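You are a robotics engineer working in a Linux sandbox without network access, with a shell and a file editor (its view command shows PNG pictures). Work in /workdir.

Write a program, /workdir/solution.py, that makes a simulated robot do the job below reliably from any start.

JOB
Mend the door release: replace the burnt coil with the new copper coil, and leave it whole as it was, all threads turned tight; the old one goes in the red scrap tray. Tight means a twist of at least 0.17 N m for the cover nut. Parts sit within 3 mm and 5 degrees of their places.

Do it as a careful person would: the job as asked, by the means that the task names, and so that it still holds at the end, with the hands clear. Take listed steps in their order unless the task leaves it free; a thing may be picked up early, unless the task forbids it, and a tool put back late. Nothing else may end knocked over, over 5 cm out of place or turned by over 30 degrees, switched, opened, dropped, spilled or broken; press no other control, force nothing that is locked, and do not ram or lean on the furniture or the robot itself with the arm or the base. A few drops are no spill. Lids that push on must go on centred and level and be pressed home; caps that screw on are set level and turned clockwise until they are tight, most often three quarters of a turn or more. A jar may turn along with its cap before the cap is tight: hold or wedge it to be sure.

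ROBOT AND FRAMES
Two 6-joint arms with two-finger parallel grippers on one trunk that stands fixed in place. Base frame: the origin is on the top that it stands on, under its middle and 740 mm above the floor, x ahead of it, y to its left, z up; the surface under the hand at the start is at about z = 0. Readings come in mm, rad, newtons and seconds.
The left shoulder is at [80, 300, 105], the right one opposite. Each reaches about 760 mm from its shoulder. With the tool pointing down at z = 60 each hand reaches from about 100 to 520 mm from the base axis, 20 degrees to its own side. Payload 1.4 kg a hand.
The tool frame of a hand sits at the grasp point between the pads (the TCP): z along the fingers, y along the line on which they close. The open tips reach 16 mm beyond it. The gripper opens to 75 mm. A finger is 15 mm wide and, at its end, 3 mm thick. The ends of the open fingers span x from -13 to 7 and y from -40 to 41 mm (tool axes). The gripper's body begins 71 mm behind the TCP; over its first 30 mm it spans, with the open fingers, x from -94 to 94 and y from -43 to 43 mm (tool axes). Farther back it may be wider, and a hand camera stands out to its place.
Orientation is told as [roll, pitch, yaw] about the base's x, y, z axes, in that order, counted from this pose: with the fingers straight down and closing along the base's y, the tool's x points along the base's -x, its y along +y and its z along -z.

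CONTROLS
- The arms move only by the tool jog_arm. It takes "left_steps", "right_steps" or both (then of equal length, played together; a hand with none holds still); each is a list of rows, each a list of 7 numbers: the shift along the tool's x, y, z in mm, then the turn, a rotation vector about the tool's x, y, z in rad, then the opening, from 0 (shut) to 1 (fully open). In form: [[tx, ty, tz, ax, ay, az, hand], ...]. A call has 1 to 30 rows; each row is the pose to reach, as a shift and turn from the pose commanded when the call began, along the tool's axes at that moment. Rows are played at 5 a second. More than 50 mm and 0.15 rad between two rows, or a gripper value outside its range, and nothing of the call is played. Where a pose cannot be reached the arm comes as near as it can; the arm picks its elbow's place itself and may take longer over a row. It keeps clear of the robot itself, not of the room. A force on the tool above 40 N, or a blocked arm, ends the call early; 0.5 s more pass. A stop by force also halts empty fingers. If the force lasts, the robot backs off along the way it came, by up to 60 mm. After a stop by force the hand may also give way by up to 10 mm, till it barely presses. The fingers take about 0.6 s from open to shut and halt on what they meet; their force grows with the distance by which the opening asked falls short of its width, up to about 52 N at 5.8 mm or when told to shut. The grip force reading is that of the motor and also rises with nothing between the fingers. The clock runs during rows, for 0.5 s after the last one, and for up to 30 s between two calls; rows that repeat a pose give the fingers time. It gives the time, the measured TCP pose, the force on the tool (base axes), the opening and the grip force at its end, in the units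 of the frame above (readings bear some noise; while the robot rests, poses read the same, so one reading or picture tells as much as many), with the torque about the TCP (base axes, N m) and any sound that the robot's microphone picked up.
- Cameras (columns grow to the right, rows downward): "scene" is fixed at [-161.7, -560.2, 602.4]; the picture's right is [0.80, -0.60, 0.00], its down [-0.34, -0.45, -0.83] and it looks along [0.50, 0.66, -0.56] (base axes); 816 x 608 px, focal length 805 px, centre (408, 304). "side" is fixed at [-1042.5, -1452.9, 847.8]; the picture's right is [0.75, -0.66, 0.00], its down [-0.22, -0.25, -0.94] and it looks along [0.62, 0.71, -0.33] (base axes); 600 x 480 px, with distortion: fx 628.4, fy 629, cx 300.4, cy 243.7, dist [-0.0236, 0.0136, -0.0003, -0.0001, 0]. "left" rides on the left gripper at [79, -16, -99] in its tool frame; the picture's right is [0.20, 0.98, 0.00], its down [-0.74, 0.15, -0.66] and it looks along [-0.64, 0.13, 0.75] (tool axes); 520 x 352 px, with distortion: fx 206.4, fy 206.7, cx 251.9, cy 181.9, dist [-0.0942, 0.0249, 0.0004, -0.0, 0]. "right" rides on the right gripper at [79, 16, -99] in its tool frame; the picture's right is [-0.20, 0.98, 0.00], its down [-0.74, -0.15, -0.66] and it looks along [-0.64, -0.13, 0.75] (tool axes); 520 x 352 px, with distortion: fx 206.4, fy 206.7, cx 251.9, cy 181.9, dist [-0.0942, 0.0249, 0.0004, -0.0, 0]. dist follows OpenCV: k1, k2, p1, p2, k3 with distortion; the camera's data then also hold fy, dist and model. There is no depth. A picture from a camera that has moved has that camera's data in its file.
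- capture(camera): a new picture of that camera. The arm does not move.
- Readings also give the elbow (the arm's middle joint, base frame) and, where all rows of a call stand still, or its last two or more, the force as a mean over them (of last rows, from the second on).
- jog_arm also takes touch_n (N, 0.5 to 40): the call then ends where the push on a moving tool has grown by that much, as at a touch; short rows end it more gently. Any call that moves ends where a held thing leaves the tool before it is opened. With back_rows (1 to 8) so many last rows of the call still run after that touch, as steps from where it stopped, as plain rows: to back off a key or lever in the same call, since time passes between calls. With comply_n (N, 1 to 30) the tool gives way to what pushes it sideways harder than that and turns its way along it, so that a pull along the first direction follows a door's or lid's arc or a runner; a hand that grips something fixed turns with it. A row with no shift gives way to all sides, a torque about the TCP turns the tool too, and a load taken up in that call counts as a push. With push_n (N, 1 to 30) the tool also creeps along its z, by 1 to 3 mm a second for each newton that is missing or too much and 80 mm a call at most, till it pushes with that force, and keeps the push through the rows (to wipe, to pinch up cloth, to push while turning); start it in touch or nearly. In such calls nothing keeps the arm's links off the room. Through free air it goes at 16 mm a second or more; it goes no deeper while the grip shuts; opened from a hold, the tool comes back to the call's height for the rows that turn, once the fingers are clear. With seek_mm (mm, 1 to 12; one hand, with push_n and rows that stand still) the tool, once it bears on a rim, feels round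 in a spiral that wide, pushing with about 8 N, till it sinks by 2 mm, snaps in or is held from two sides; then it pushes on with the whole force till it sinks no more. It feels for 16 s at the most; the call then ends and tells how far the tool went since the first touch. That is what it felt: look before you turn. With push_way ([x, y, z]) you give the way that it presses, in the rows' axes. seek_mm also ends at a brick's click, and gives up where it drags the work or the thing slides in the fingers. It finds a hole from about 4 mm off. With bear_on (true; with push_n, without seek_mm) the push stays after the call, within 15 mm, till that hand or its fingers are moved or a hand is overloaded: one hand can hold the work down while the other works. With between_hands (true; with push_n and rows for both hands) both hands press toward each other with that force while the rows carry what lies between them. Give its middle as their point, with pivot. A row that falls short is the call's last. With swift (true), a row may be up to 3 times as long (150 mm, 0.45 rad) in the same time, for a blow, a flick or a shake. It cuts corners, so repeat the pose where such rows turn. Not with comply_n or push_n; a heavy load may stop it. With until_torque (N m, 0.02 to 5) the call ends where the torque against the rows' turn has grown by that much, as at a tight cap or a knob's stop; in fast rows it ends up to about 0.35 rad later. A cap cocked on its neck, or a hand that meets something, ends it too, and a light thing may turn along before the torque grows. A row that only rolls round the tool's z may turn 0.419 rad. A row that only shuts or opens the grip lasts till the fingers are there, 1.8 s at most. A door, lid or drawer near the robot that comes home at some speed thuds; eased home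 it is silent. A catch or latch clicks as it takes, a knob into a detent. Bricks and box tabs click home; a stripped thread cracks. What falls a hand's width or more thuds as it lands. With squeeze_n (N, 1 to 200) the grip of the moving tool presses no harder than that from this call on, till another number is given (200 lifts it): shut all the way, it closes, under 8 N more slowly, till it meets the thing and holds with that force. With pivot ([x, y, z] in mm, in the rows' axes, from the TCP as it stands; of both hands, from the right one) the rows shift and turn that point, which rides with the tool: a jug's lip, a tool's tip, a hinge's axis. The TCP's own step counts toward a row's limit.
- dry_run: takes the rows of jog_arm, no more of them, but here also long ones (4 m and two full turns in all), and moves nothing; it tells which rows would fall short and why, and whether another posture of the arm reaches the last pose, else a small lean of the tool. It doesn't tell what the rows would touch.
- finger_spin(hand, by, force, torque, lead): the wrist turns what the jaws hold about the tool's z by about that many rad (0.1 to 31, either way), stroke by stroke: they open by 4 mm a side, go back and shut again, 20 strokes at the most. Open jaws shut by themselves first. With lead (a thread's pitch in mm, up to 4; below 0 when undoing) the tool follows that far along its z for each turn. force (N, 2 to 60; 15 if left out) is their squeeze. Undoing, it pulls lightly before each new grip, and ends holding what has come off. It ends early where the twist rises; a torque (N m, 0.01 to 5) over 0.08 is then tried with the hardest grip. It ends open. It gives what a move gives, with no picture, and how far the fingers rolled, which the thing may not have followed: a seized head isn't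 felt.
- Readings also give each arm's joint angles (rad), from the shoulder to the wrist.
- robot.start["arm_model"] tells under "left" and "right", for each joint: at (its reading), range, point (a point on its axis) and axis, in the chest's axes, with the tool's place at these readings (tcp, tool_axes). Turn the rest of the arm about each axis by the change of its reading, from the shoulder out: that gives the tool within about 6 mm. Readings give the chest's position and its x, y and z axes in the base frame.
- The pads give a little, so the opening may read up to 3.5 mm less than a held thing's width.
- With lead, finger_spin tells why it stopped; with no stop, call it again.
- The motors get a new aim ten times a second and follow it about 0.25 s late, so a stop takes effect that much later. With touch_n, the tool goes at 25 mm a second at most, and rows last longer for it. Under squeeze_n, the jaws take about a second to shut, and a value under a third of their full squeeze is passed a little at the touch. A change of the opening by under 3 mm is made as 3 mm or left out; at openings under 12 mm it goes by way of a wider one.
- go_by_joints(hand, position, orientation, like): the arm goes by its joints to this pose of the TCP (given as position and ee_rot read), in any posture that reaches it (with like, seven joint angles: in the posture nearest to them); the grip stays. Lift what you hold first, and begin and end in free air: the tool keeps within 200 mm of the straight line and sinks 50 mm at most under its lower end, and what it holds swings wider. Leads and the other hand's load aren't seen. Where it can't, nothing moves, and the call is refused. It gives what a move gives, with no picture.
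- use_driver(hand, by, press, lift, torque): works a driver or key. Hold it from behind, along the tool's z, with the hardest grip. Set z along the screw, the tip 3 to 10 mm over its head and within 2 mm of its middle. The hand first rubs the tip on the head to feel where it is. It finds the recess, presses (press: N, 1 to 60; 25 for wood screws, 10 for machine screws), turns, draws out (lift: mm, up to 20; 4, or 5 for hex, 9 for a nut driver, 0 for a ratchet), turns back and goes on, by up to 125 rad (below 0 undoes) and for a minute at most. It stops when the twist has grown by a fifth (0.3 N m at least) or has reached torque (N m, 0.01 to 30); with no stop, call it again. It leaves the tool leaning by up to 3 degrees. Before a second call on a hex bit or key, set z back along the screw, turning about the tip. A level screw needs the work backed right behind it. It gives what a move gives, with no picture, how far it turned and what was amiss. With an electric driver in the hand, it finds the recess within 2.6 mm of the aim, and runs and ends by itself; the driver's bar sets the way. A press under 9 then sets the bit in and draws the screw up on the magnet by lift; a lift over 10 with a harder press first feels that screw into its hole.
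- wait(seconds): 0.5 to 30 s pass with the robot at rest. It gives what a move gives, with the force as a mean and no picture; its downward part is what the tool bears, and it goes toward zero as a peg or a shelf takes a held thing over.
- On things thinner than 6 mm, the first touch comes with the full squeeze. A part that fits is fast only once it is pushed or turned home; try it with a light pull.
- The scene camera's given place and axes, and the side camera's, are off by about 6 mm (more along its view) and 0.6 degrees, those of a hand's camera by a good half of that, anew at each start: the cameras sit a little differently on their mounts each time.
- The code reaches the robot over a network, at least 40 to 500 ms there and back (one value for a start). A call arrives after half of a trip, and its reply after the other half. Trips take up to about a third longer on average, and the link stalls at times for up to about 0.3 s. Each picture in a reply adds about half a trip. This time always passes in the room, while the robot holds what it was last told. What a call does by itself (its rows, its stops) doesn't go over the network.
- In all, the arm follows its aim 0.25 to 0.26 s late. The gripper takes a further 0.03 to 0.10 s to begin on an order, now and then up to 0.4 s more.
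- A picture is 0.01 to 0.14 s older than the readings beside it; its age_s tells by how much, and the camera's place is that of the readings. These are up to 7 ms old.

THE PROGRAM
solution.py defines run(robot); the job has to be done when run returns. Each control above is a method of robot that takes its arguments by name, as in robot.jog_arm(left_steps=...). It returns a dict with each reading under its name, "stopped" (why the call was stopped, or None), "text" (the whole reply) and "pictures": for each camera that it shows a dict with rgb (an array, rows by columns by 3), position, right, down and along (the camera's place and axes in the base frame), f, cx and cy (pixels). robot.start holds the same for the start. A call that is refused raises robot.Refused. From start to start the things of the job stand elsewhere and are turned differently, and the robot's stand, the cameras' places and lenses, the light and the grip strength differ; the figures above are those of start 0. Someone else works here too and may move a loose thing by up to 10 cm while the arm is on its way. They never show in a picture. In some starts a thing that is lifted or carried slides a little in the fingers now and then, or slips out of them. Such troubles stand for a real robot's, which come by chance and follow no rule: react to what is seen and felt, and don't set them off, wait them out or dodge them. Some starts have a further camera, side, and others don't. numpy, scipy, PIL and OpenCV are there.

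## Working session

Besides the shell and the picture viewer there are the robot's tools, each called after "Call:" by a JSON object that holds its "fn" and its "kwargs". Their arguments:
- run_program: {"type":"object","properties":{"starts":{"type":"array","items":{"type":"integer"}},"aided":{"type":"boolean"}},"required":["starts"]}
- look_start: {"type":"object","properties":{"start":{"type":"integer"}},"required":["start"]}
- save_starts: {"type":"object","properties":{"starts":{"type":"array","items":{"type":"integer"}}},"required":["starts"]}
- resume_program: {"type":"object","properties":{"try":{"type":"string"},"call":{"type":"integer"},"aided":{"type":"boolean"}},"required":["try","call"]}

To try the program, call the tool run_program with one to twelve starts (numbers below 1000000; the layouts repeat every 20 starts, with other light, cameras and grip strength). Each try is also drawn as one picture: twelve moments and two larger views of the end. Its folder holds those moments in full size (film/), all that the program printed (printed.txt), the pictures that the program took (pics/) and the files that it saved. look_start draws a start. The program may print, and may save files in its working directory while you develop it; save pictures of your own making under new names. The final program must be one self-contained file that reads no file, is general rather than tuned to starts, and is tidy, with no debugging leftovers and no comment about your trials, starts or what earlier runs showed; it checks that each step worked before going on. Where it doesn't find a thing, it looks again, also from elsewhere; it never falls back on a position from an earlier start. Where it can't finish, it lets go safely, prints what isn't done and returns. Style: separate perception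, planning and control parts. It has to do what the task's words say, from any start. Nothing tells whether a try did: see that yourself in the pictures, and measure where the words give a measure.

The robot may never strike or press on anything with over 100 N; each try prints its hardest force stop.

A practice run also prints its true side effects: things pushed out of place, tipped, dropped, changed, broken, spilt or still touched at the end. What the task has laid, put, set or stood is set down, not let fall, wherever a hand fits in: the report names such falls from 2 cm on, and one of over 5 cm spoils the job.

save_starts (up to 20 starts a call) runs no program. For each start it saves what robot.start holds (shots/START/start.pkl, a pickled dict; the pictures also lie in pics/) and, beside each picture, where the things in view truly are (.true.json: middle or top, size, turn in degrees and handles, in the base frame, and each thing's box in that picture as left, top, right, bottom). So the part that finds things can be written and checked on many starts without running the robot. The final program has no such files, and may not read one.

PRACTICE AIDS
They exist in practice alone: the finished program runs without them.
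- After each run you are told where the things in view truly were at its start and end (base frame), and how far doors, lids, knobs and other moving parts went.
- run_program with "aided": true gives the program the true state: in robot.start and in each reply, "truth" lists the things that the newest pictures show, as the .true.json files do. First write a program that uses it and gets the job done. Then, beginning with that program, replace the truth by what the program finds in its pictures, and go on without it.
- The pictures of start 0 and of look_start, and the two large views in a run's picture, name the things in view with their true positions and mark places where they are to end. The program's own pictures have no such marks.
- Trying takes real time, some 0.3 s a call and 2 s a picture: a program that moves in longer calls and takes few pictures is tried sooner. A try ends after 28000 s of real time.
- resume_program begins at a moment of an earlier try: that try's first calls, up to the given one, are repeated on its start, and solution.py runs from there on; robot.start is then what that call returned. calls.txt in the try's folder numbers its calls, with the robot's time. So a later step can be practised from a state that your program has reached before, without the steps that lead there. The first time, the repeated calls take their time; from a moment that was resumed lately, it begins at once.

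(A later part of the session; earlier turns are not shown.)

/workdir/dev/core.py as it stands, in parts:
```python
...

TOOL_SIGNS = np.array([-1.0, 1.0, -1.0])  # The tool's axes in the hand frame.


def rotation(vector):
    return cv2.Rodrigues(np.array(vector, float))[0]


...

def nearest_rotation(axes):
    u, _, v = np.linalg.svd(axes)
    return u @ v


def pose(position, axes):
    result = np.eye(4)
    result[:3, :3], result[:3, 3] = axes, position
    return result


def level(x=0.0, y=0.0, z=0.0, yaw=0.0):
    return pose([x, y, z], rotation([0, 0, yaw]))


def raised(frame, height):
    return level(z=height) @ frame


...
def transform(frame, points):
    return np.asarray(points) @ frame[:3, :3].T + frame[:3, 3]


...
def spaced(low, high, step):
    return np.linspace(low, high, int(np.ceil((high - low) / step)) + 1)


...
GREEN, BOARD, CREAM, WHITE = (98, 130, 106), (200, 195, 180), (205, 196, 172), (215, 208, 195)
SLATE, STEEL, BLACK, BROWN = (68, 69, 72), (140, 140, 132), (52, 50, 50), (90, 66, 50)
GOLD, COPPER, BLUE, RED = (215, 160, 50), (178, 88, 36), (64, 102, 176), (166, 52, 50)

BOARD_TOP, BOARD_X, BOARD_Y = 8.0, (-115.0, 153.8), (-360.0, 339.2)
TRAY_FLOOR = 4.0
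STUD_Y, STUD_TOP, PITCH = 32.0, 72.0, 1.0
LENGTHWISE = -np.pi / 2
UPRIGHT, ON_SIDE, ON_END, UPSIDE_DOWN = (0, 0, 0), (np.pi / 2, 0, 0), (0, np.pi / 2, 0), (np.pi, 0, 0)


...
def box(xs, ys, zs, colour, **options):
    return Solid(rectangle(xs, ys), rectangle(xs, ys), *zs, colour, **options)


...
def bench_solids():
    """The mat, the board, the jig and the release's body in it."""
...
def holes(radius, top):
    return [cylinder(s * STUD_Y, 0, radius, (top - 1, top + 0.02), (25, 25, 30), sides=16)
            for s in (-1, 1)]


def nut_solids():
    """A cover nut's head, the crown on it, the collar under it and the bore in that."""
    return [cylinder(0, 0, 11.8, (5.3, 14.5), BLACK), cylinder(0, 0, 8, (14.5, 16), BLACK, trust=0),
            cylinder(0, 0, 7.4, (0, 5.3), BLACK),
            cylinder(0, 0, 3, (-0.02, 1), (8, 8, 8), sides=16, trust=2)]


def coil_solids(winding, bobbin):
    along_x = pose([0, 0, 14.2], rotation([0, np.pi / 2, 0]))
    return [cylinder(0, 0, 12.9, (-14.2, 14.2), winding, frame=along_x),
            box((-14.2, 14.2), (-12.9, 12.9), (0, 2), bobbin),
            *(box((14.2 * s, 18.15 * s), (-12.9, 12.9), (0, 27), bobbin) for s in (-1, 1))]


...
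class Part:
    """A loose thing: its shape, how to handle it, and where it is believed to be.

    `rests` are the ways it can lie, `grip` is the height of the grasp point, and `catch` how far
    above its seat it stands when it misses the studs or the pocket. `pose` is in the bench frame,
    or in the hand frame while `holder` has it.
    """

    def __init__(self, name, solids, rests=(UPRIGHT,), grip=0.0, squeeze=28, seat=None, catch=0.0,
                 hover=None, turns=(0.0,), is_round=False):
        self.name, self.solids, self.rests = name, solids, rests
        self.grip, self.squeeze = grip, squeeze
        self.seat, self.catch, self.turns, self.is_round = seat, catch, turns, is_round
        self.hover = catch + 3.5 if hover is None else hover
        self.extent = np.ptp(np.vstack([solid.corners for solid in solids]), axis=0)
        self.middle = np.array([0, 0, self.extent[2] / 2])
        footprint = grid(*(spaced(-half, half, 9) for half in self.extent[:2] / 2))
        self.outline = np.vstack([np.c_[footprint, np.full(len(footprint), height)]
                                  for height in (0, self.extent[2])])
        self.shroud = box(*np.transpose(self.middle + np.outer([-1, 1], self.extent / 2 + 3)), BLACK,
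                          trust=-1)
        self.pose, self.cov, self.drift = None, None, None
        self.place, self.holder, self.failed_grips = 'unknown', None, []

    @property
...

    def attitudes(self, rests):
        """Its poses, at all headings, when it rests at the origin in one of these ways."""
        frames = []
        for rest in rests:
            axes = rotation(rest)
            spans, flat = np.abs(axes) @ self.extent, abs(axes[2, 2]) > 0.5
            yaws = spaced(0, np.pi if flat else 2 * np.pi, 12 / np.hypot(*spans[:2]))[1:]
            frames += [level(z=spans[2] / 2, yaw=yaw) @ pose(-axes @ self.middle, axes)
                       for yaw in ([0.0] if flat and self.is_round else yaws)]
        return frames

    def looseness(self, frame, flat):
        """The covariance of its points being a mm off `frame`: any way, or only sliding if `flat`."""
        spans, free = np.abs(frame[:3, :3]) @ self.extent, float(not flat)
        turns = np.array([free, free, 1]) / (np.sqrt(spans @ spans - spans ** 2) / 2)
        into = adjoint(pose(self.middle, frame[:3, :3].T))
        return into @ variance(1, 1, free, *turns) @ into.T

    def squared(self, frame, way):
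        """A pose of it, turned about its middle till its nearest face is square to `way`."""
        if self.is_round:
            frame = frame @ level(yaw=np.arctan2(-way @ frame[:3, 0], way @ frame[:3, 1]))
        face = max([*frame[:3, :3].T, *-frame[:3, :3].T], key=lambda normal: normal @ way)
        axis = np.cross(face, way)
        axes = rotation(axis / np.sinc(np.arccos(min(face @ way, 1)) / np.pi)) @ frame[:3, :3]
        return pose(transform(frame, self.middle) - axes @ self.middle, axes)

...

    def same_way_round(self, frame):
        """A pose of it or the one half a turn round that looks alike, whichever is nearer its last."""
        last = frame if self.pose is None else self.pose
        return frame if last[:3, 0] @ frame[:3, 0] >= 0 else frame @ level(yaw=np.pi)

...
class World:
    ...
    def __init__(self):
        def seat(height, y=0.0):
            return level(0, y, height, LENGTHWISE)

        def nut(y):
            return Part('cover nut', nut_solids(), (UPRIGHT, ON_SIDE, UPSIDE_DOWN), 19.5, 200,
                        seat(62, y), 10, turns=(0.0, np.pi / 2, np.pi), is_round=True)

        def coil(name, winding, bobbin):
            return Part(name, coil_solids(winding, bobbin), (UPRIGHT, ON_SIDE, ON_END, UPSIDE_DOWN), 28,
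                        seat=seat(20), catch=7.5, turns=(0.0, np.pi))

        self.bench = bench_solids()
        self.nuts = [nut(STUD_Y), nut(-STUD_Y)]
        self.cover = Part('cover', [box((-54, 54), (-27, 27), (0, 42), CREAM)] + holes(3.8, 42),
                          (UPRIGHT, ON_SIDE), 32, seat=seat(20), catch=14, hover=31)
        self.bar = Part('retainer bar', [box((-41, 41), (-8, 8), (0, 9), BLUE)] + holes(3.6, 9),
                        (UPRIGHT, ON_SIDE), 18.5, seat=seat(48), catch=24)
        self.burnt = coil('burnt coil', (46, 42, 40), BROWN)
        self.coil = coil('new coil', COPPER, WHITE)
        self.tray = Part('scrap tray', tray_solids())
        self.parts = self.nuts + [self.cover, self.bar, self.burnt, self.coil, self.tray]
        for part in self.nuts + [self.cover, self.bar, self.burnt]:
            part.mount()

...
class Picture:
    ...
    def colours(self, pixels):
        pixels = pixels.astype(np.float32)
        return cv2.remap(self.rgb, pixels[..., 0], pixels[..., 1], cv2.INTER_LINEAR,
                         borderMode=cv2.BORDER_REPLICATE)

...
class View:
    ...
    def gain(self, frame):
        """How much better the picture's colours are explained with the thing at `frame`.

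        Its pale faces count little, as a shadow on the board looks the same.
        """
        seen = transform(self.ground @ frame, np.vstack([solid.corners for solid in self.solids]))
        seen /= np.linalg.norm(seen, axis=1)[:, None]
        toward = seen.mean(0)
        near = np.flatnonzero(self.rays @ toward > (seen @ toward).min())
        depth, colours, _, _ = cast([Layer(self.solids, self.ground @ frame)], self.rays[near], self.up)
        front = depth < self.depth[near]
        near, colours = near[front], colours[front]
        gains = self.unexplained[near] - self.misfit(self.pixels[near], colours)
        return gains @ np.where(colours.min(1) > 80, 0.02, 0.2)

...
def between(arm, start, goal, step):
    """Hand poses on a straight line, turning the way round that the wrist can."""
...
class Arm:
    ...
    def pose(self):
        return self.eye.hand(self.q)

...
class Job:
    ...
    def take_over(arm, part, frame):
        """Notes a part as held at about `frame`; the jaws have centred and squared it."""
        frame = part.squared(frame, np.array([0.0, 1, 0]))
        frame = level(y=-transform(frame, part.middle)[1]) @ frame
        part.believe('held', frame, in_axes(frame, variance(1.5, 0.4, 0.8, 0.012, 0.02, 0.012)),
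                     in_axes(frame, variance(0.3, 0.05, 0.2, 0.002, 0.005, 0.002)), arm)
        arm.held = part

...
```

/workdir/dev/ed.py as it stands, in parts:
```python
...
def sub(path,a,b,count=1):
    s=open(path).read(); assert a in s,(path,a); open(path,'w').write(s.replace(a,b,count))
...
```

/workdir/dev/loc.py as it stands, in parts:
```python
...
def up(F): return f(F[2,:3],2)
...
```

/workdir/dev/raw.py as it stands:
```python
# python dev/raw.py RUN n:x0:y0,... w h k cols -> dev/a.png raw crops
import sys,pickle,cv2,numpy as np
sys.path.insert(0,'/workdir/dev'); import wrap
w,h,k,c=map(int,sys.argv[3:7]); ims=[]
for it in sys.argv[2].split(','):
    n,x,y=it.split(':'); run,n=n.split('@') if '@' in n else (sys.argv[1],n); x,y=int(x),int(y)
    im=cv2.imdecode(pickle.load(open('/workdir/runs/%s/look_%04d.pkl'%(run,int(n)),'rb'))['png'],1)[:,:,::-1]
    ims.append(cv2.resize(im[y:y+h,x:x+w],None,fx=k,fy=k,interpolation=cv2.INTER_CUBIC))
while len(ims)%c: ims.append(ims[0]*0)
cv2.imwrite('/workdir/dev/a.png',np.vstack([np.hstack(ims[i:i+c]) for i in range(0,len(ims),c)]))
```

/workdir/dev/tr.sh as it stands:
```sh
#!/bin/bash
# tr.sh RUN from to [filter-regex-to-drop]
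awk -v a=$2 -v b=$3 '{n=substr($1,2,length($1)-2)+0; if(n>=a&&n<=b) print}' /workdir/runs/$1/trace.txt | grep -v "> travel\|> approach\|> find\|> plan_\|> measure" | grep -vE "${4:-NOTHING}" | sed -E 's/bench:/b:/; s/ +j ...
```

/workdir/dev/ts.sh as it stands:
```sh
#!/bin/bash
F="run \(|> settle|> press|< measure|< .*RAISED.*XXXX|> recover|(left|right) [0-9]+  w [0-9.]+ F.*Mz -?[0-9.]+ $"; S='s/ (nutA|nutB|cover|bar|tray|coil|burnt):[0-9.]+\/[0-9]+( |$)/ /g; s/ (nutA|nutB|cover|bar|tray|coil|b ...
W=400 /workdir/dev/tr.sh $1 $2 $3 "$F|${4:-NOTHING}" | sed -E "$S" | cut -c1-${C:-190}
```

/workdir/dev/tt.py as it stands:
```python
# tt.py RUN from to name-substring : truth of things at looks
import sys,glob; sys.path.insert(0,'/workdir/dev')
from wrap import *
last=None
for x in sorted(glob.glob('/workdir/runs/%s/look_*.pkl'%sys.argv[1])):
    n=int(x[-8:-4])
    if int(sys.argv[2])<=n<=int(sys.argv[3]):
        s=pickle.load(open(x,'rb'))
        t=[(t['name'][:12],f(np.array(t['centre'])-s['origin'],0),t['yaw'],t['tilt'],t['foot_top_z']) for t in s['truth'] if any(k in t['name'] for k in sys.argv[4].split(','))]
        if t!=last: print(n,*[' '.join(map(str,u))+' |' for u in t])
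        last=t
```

```bash
cd /workdir; C=200 dev/ts.sh 026_start56 91 121 | grep -v "> locate\|> seek\|right [0-9]\|left [0-9]" | head -40; python3 dev/tt.py 026_start56 90 122 'nut' | cut -c1-150; C=200 dev/ts.sh 026_start56 226 250 | grep -v "> locate\|> seek" | head -40; python3 dev/tt.py 026_start56 210 250 'retain' | cut -c1-150
```

```text
[91] < travel RAISED the cover nut slipped out of the left hand
[91] < park RAISED the cover nut slipped out of the left hand
[91] RECOVER step 4 call 91
[95] look (2.7 103.7 136.1)(-0.3 -0.4 0.3)  b:0.79/292 
[95] < locate ev30 q0.69 (0.5 75.5 8.0)up(0.00 -0.00 1.00)
[97] look (0.7 75.6 90.4)(-0.2 0.4 -57.2)  b:0.76/132 
[97] < locate ev70 q0.70 (0.6 75.9 8.0)up(-0.00 0.00 1.00)
[97] < plan_pick <6.68 left (0.0 0.0 19.5)(0.0 0.0 -60.0) 33.70>
[97] > pick  nutA left (0.0 0.0 19.5)(0.0 0.0 -60.0) 33.70
[99] look (1.1 73.3 93.8)(-0.0 0.4 77.7)  b:0.93/41 
[101] look (-1.3 75.5 27.8)(-0.1 -0.2 77.2)  b:0.89/23 
[101] > spot  left  nutA  150.00
[101] < locate_upright ev0 q0.00 (-27.0 109.0 8.0)up(0.00 0.00 1.00)
[101] < settle RAISED the cover nut is not where it was
[101] < pick RAISED the cover nut is not where it was
[101] RECOVER step 4 call 101
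[104] look (0.8 77.4 134.9)(0.3 -0.3 0.1)  b:0.80/275 
[104] < locate ev36 q0.84 (0.7 76.2 12.9)up(0.05 0.28 0.96)
[106] look (-2.2 78.1 90.0)(-0.0 0.6 -57.2)  b:0.75/121 nutA:0.72/33err(-1.2 1.9 3.3) 
[106] < locate ev72 q0.75 (0.7 75.9 8.0)up(0.00 -0.00 1.00)
[106] < plan_pick <8.35 left (3.5 -6.4 18.7)(-0.0 34.4 -61.5) 44.70>
[106] > pick  nutA left (3.5 -6.4 18.7)(-0.0 34.4 -61.5) 44.70
[108] look (8.6 105.9 66.4)(-0.0 34.7 75.7)  b:0.77/123 
[110] look (3.5 85.8 26.9)(0.1 34.2 76.8)  b:0.85/126 
[112] look (2.5 83.2 26.5)(0.3 34.3 76.5)  b:0.85/119 
[112] > spot  left  nutA  150.00
[112] < locate_upright ev34 q0.07 (5.9 66.3 8.0)up(0.00 0.00 1.00)
[112] < settle RAISED the cover nut is not where it was
[112] < pick RAISED the cover nut is not where it was
[112] RECOVER step 4 call 112
[115] look (-0.3 73.9 133.1)(0.0 0.2 0.1)  b:0.83/273 tray:0.44/9err(-0.5 -1.7 -0.8)
[115] < locate ev36 q0.85 (1.2 77.2 16.6)up(0.41 -0.02 0.91)
[117] look (0.1 76.4 90.0)(-0.1 0.3 -57.1)  b:0.77/128 nutA:0.71/29err(-1.8 2.8 6.3) 
[117] < locate ev74 q0.76 (0.6 76.0 8.0)up(0.00 0.00 1.00)
[117] < plan_pick <5.89 right (0.0 0.0 19.5)(0.0 0.0 -90.0) 44.70>
[117] > pick  nutA right (0.0 0.0 19.5)(0.0 0.0 -90.0) 44.70
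[117] > rest  left
[120] look (0.3 76.8 82.9)(-3.9 -5.3 94.1)  b:0.92/61 nutA:0.00/10err(22.6 -63.0 0.0) 
[120] > spot  right  nutA  150.00
[120] < locate_upright ev19 q0.80 (-22.9 140.1 8.0)up(0.00 0.00 1.00)
95 cover nut (1 75 16) 65.0 0 [8.0, 24.0] | cover nut (0 -32 70) -90.0 0 [62.0, 78.0] |
120 cover nut (-22 139 16) 65.0 0 [8.0, 24.0] | cover nut (0 -32 70) -90.0 0 [62.0, 78.0] |
[226] look (125.8 -36.4 83.9)(-4.4 -1.5 104.9)  b:0.69/244 cover:0.67/98err(1.6 -0.5 0.0)tilt180 
[226] < locate ev36 q0.68 (124.6 -34.5 8.0)up(0.00 -0.00 1.00)
[226] CHECKPOINT step 7 call 226
[226] STEP 7 take the retainer bar off
[226] < plan_pick <0.23 right (0.0 0.0 18.5)(0.0 0.0 180.0) 37.00>
[226] > pick  bar right (0.0 0.0 18.5)(0.0 0.0 180.0) 37.00
[227] right 11  w 37.2 F [8.1, 11.1, 2.5] Mz 0.09 
[228] look (-2.2 0.2 69.3)(0.4 0.8 90.2)  b:0.75/134 burnt:0.43/53
[229] right 9  w 37.2 F [7.7, 10.8, 2.1] Mz -0.09 
[230] look (-1.8 0.5 61.6)(0.3 0.3 90.2)  b:0.80/126 burnt:0.50/55
[231] right 9  w 37.2 F [7.4, 11.4, 2.4] Mz -0.08 
[232] look (0.7 -1.3 64.7)(0.0 0.2 89.9)  b:0.79/130 burnt:0.46/56
[233] right 4 {'squeeze_n': 28} w 25.3 F [-4.5, -5.2, 0.2] Mz -0.02 
[233] < pick RAISED the jaws do not have the retainer bar squarely
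[233] RECOVER step 7 call 233
[234] right 4  w 46.2 F [-0.6, 0.2, -2.0] Mz -0.02 
[235] right 7  w 46.2 F [-8.0, -8.6, -3.4] Mz 0.01 
[235] < plan_pick <0.61 left (0.0 0.0 18.5)(0.0 0.0 0.0) 37.00>
[235] > pick  bar left (0.0 0.0 18.5)(0.0 0.0 0.0) 37.00
[235] > rest  right
[236] right 21  w 75.0 F [5.9, -0.3, 1.8] Mz 0.04 
[237] left 22  w 37.1 F [-7.2, 8.5, -3.6] Mz 0.08 
[238] look (0.1 -1.4 65.8)(-0.0 -0.5 -90.4)  b:0.73/220 burnt:0.34/54 
[239] left 9  w 37.1 F [6.8, -10.1, 2.0] Mz 0.09 
[240] look (-2.7 -1.4 62.5)(-0.4 0.4 -90.5)  b:0.75/217 burnt:0.34/54 
[241] left 9  w 37.1 F [7.8, -9.8, 2.1] Mz 0.02 
[242] look (0.1 -1.7 64.9)(0.1 0.3 -90.1)  b:0.74/222 burnt:0.35/54 
[243] left 4 {'squeeze_n': 28} w 25.3 F [-3.0, 3.5, -0.3] Mz -0.02 
[243] < pick RAISED the jaws do not have the retainer bar squarely
[243] RECOVER step 7 call 243
[244] left 4  w 46.2 F [-0.4, 0.6, 0.3] Mz 0.02 
[245] left 7  w 46.2 F [-4.0, 5.2, -4.2] Mz 0.02 
[245] < plan_pick <3.21 left (0.0 0.0 18.5)(0.0 0.0 0.0) 37.00>
[245] > pick  bar left (0.0 0.0 18.5)(0.0 0.0 0.0) 37.00
[246] left 6  w 37.2 F [4.7, -5.4, 0.2] Mz 0.05 
[247] look (-1.4 0.3 71.2)(-0.5 0.5 -90.4)  b:0.73/234 burnt:0.54/61 
[248] left 9  w 37.2 F [6.1, -8.7, 1.2] Mz 0.05 
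[249] look (-1.0 -0.6 63.8)(-0.1 0.5 -90.0)  b:0.73/225 burnt:0.42/54 
[250] left 9  w 37.2 F [8.1, -11.0, 2.3] Mz 0.06 
210 coil retaine (0 -1 53) -90.0 0 [48.0, 58.0] |
213
218 coil retaine (0 -1 53) -90.0 0 [48.0, 58.0] |
247 coil retaine (-1 -1 53) -90.0 0 [48.0, 58.0] |
```

```bash
cd /workdir; python3 dev/tt.py 026_start59 205 356 'retain' | cut -c1-150; ls runs/026_start59/look_0{21[3-9],31[1-9],32,33,34}* | cut -c23-26 | tr '\n' ' '; python3 dev/raw.py 026_start59 206:140:40,215:140:40,314:140:40,329:140:40,331:140:40,333:140:40 240 200 2 3 && echo ok
```

```text
207 coil retaine (0 1 93) -90.0 1 [88.0, 99.0] |
213 coil retaine (-86 18 16) -55.0 90 [8.0, 24.0] |
292
300 coil retaine (-86 18 16) -55.0 90 [8.0, 24.0] |
320 coil retaine (-85 16 31) -55.0 90 [23.0, 39.0] |
322 coil retaine (-62 126 33) -55.0 140 [23.0, 44.0] |
325 coil retaine (-67 127 17) -55.0 141 [8.0, 25.0] |
329 coil retaine (-61 130 13) -56.0 180 [8.0, 18.0] |
338 coil retaine (-61 129 28) -56.0 180 [23.0, 33.0] |
340 coil retaine (-2 0 92) -90.0 180 [87.0, 97.0] |
342 coil retaine (-7 -2 77) -90.0 179 [72.0, 82.0] |
344 coil retaine (-3 -2 77) -90.0 180 [72.0, 82.0] |
346 coil retaine (-2 -2 77) -90.0 179 [72.0, 82.0] |
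348 coil retaine (0 1 73) -90.0 180 [68.0, 78.0] |
350 coil retaine (-1 1 53) -90.0 180 [48.0, 58.0] |
0213 0216 0218 0311 0313 0315 0317 0320 0322 0325 0329 0331 0333 0335 0338 0340 0342 0344 0346 0348 Traceback (most recent call last):
  File "/workdir/dev/raw.py", line 7, in <module>
    im=cv2.imdecode(pickle.load(open('/workdir/runs/%s/look_%04d.pkl'%(run,int(n)),'rb'))['png'],1)[:,:,::-1]
                                ~~~~^^^^^^^^^^^^^^^^^^^^^^^^^^^^^^^^^^^^^^^^^^^^^^^^^^^^
FileNotFoundError: [Errno 2] No such file or directory: '/workdir/runs/026_start59/look_0206.pkl'
```

```bash
cd /workdir; python3 dev/raw.py 026_start59 207:140:40,315:140:40,317:140:40,331:140:40,335:140:40,338:140:40 240 200 2 3 && echo ok
```

```text
ok
```

View /workdir/dev/a.png

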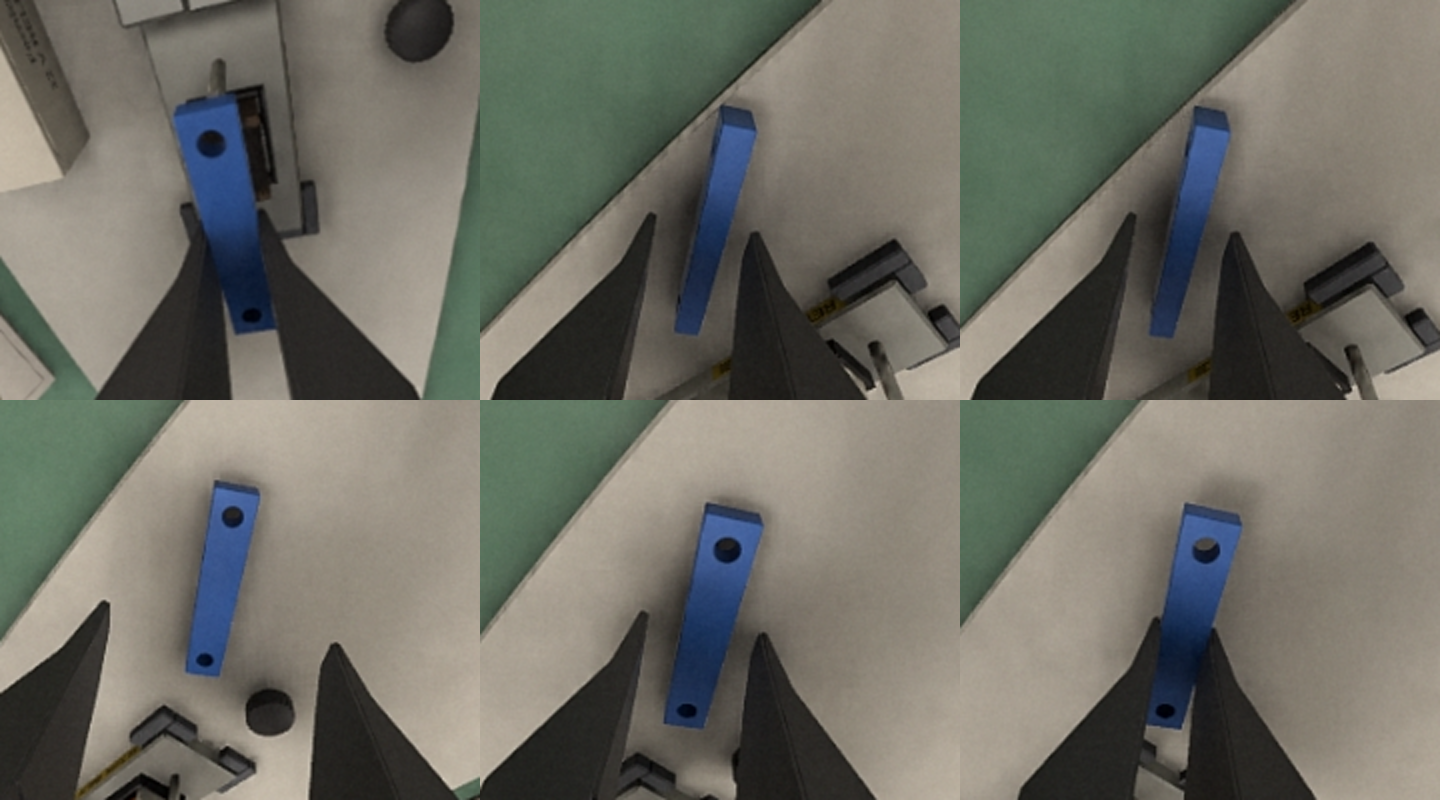

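```bash
cd /workdir; cp -r src dev/src_026; cp dev/core.py dev/core026.py; cat dev/ed.py; PYTHONPATH=dev python3 - <<'E'
from ed import *
sub(G,'''TOOL_SIGNS = np.array([-1.0, 1.0, -1.0])  # The tool's axes in the hand frame.
''','''TOOL_SIGNS = np.array([-1.0, 1.0, -1.0])  # The tool's axes in the hand frame.
ACROSS, UP = np.eye(3)[1:]
''')
sub(G,'''def nearest_rotation(axes):''','''def aligning(way, goal):
    """The rotation vector that turns one unit vector into another."""
    axis = np.cross(way, goal) + [1e-9, 0, 0]
    return axis / np.linalg.norm(axis) * np.arccos(np.clip(way @ goal, -1, 1))


def nearest_rotation(axes):''')
sub(T,'''UPRIGHT, ON_SIDE, ON_END, UPSIDE_DOWN = (0, 0, 0), (np.pi / 2, 0, 0), (0, np.pi / 2, 0), (np.pi, 0, 0)
''','''
# The ways in which parts can lie, each told by the part's own direction that then points up.
UPRIGHT, ON_SIDE, ON_END, UPSIDE_DOWN = BOX_RESTS = np.array([UP, ACROSS, [1, 0, 0], -UP])
NUT_RESTS = np.array([[0, np.sin(angle), np.cos(angle)] for angle in np.radians([0, 53, 84, 180])])
''')
sub(T,'''def coil_solids(winding, bobbin):''','''def cover_solids():
    """The cover's shell, the shade in its open underside and the holes for the studs."""
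    return [box((-54, 54), (-27, 27), (0, 42), CREAM), box((-51, 51), (-24, 24), (-0.02, 1), SHADE),
            *holes(3.8, 42)]


def coil_solids(winding, bobbin):''')
sub(T,'''GOLD, COPPER, BLUE, RED = (215, 160, 50), (178, 88, 36), (64, 102, 176), (166, 52, 50)
''','''GOLD, COPPER, BLUE, RED = (215, 160, 50), (178, 88, 36), (64, 102, 176), (166, 52, 50)
SHADE = (118, 111, 97)
''')
between(T,'''    `rests` are the ways it can lie''','''        self.seat, self.catch,''','''    `rests` are the ways it can lie, `grip` is the height of the grasp point, `lean` how far a hand
    has room to lean at it, and `catch` how far above its seat it stands when it misses the studs or
    the pocket. `pose` is in the bench frame, or in the hand frame while `holder` has it.
    """

    def __init__(self, name, solids, rests=(UPRIGHT,), grip=0.0, squeeze=28, lean=0.62, seat=None,
                 catch=0.0, hover=None, turns=(0.0,), is_round=False):
        self.name, self.solids, self.rests = name, solids, rests
        self.grip, self.squeeze, self.lean = grip, squeeze, lean
''')
sub(T,'''        self.extent = np.ptp(np.vstack([solid.corners for solid in solids]), axis=0)
''','''        self.corners = np.vstack([solid.corners for solid in solids])
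        self.extent = np.ptp(self.corners, axis=0)
''')
sub(T,'''        self.place, self.holder, self.failed_grips = 'unknown', None, []
''','''        self.place, self.holder, self.failed_grips, self.drags = 'unknown', None, [], 0
''')
between(T,'''    def attitudes(self, rests):''','''    def looseness(''','''    def faces(self, up):
        """Its rests and their like round its own z; if it is round, those toward `up`."""
        yaws = [np.arctan2(-up[0], up[1])] if self.is_round else [0, np.pi]
        return [rotation([0, 0, yaw]) @ rest for rest in self.rests for yaw in yaws]

    def stature(self, face):
        """The height of its middle when it lies with `face` up."""
        return ((self.middle - self.corners) @ face).max()

    def falls_to(self, up):
        """The face that is up once it has been let go with its own direction `up` upward."""
        return max(self.faces(up), key=lambda face: face @ up / self.stature(face))

    def turned(self, frame, face, way):
        """A pose of it, turned about its middle till its own direction `face` points along `way`."""
        axes = rotation(aligning(frame[:3, :3] @ face, way)) @ frame[:3, :3]
        return pose(transform(frame, self.middle) - axes @ self.middle, axes)

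    def squared(self, frame):
        """Its pose in a hand once the jaws have squared and centred it."""
        if self.is_round:
            frame = frame @ level(yaw=np.arctan2(-frame[1, 0], frame[1, 1]))
        face = max([*np.eye(3), *-np.eye(3)], key=lambda normal: normal @ frame[1, :3])
        return level(y=-transform(frame, self.middle)[1]) @ self.turned(frame, face, ACROSS)

    def lowered(self, frame, floor):
        return raised(frame, floor - transform(frame, self.corners)[:, 2].min())

    def resting(self, frame, floor):
        """The pose into which it falls from `frame` on to the height `floor`."""
        return self.lowered(self.turned(frame, self.falls_to(frame[2, :3]), UP), floor)

    def attitudes(self, rests):
        """Its poses, at all headings, when it lies at the origin in one of these ways."""
        frames = []
        for rest in rests:
            frame = self.lowered(self.turned(level(*-self.middle), rest, UP), 0)
            spans, flat = np.abs(frame[:3, :3]) @ self.extent, abs(rest[2]) > 0.99
            yaws = spaced(0, np.pi if flat else 2 * np.pi, 12 / np.hypot(*spans[:2]))[1:]
            frames += [level(yaw=yaw) @ frame for yaw in ([0.0] if flat and self.is_round else yaws)]
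        return frames

''')
between(T,'''    def squared(self, frame, way):''','''    def same_way_round(''','')
between(T,'''        def nut(y):''','''        self.burnt = coil(''','''        def nut(y):
            return Part('cover nut', nut_solids(), NUT_RESTS, 19.5, squeeze=200, seat=seat(62, y),
                        catch=10, turns=(0.0, np.pi / 2, np.pi), is_round=True)

        def coil(name, winding, bobbin):
            return Part(name, coil_solids(winding, bobbin), BOX_RESTS, 28, seat=seat(20), catch=7.5,
                        turns=(0.0, np.pi))

        self.bench = bench_solids()
        self.nuts = [nut(STUD_Y), nut(-STUD_Y)]
        self.cover = Part('cover', cover_solids(), BOX_RESTS, 32, lean=0.79, seat=seat(20), catch=14,
                          hover=31)
        self.bar = Part('retainer bar', [box((-41, 41), (-8, 8), (0, 9), BLUE)] + holes(3.6, 9),
                        (UPRIGHT, ON_SIDE), 20, seat=seat(48), catch=24)
''')
sub(P,'''        Its pale faces count little, as a shadow on the board looks the same.''','''        Pale faces earn little, as a shadow on the board looks the same.''')
sub(P,'''        return gains @ np.where(colours.min(1) > 80, 0.02, 0.2)''','''        return gains @ np.where((colours.min(1) > 60) & (np.ptp(colours, axis=1) < 40) & (gains > 0),
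                                0.02, 0.2)''')
sub(J,'''        frame = part.squared(frame, np.array([0.0, 1, 0]))
        frame = level(y=-transform(frame, part.middle)[1]) @ frame
''','''        frame = part.squared(frame)
''')
E
grep -n "squared\|resting\|\.rests\|attitudes" src/*.py; cat dev/loc.py
```

```text
G,T,P,L,C,J=['/workdir/src/%s.py'%n for n in '1_geometry 2_things 3_perception 4_planning 5_control 6_job'.split()]
W='/workdir/dev/wrap.py'
def sub(path,a,b,count=1):
    s=open(path).read(); assert a in s,(path,a); open(path,'w').write(s.replace(a,b,count))
def between(path,a,b,new):
    s=open(path).read(); i=s.index(a); j=s.index(b,i) if b else len(s); open(path,'w').write(s[:i]+new+s[j:])
src/2_things.py:183:        self.name, self.solids, self.rests = name, solids, rests
src/2_things.py:209:        return [rotation([0, 0, yaw]) @ rest for rest in self.rests for yaw in yaws]
src/2_things.py:224:    def squared(self, frame):
src/2_things.py:225:        """Its pose in a hand once the jaws have squared and centred it."""
src/2_things.py:234:    def resting(self, frame, floor):
src/2_things.py:238:    def attitudes(self, rests):
src/3_perception.py:333:    def sweep(self, places, attitudes, count):
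src/3_perception.py:334:        """The best poses, by edges and colours, in one of `attitudes` near one of `places`."""
src/3_perception.py:336:        for place, attitude in itertools.product(places, attitudes):
src/3_perception.py:386:                   for frame in view.sweep(places, part.attitudes([UPRIGHT]), 4))
src/3_perception.py:399:        return Sighting(views, part, part.resting(frame, floor), True)
src/3_perception.py:402:    for rest, spots in itertools.product(part.rests, (places, terrain.perches(places))):
src/3_perception.py:403:        guesses += views[0].sweep(spots, part.attitudes([rest]), 3)
src/4_planning.py:229:        cost = extra + 0.4 * arm.resting + 3.5 * (room < JAW_ROOM)
src/4_planning.py:291:        cost = costs[low:high + 1].mean() - (yaws[high] - yaws[low]) + 0.2 * arm.resting
src/5_control.py:24:        self.held, self.grasp, self.resting = None, 0.0, False
src/6_job.py:68:            if other is not arm and not other.resting:
src/6_job.py:70:        self.active, arm.resting = arm, False
src/6_job.py:75:        arm.resting = True
src/6_job.py:214:        """Notes a part as held at about `frame`; the jaws have centred and squared it."""
src/6_job.py:215:        frame = part.squared(frame)
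src/6_job.py:254:        part.lay(part.resting(frame, target[2, 3]) if flat else frame, flat)
src/6_job.py:417:                    if not arm.resting:
# loc.py RUN key n1[,n2] ... : run locate on saved looks (first = main view), draw
import sys,glob; sys.path.insert(0,'/workdir/dev')
from wrap import *
def views(run,key,ns):
    V=[]
    for n in ns[::-1]:
        e,pic,q,op,w=replay('/workdir/runs/%s/look_%04d.pkl'%(run,n)); p=w.parts[KEY.index(key)]; ok=e.observe(pic,q,op,w)
        V.insert(0,e.view(pic,q,op,w,p))
    class A: eye=e
    return V,p,core.Terrain(w,A,p),e.hand(q)
def up(F): return f(F[2,:3],2)
ALL=[]; init=core.Sighting.__init__
def rec(s,*a): init(s,*a); ALL.append(s)
core.Sighting.__init__=rec
def tile(v,p,F):
    if F is None: return cv2.resize(draw(v.picture,[],1),(300,300))
    l=core.Layer(p.solids,v.ground@F); l.edges=core.Edges(v.picture,l,[l]+v.screens,v.ground[:3,2]); c=v.picture.pixels(core.transform(l.pose,p.middle)).astype(int)
    h=int(np.clip(p.extent.max()*1.3,45,130)); x,y=np.clip(c-h,0,v.picture.size-2*h); return cv2.resize(draw(v.picture,[l],3,(x,y,x+2*h,y+2*h)),(300,300),interpolation=cv2.INTER_AREA)
def sheet(ims,c=6,path='/workdir/dev/a.png'):
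    c=min(c,len(ims))
    while len(ims)%c: ims.append(ims[0]*0)
    cv2.imwrite(path,np.vstack([np.hstack(ims[i:i+c]) for i in range(0,len(ims),c)]))
if __name__=='__main__':
    ims=[]
    for item in sys.argv[1:]:
        run,key,ns=item.split(':'); V,p,ter,H=views(run,key,[int(n) for n in ns.split(',')]); t=truth_of(key,H[:3,3]); t0=time.time(); ALL.clear()
        s=core.locate(V,p,core.search_places(H[:3,3],150 if len(V)==1 else 50),ter)
        print(item,'%.0fs'%(time.time()-t0),'truth',t and (f(np.array(t['centre'])-S.origin,0),t['yaw'],t['tilt'])); shown=[]
        for a in sorted(ALL,key=lambda a:-a.rank):
            if len(shown)<3 and all(np.linalg.norm(a.pose[2,:3]*[0,0,1]-b.pose[2,:3]*[0,0,1])>.3 or np.linalg.norm(a.pose[:3,2]-b.pose[:3,2])>.5 or np.linalg.norm(a.pose[:3,3]-b.pose[:3,3])>8 for b in shown):
                shown.append(a); print("   ev%.0f q%.2f %s"%(a.evidence,a.quality,"flat" if a.flat else "free"),f(core.transform(a.pose,p.middle)),'up',up(a.pose),'z',f(a.pose[:3,2],1),'#%d'%ALL.index(a))
        ims+=[tile(v,p,s and s.pose) for v in V]
    sheet(ims)
```

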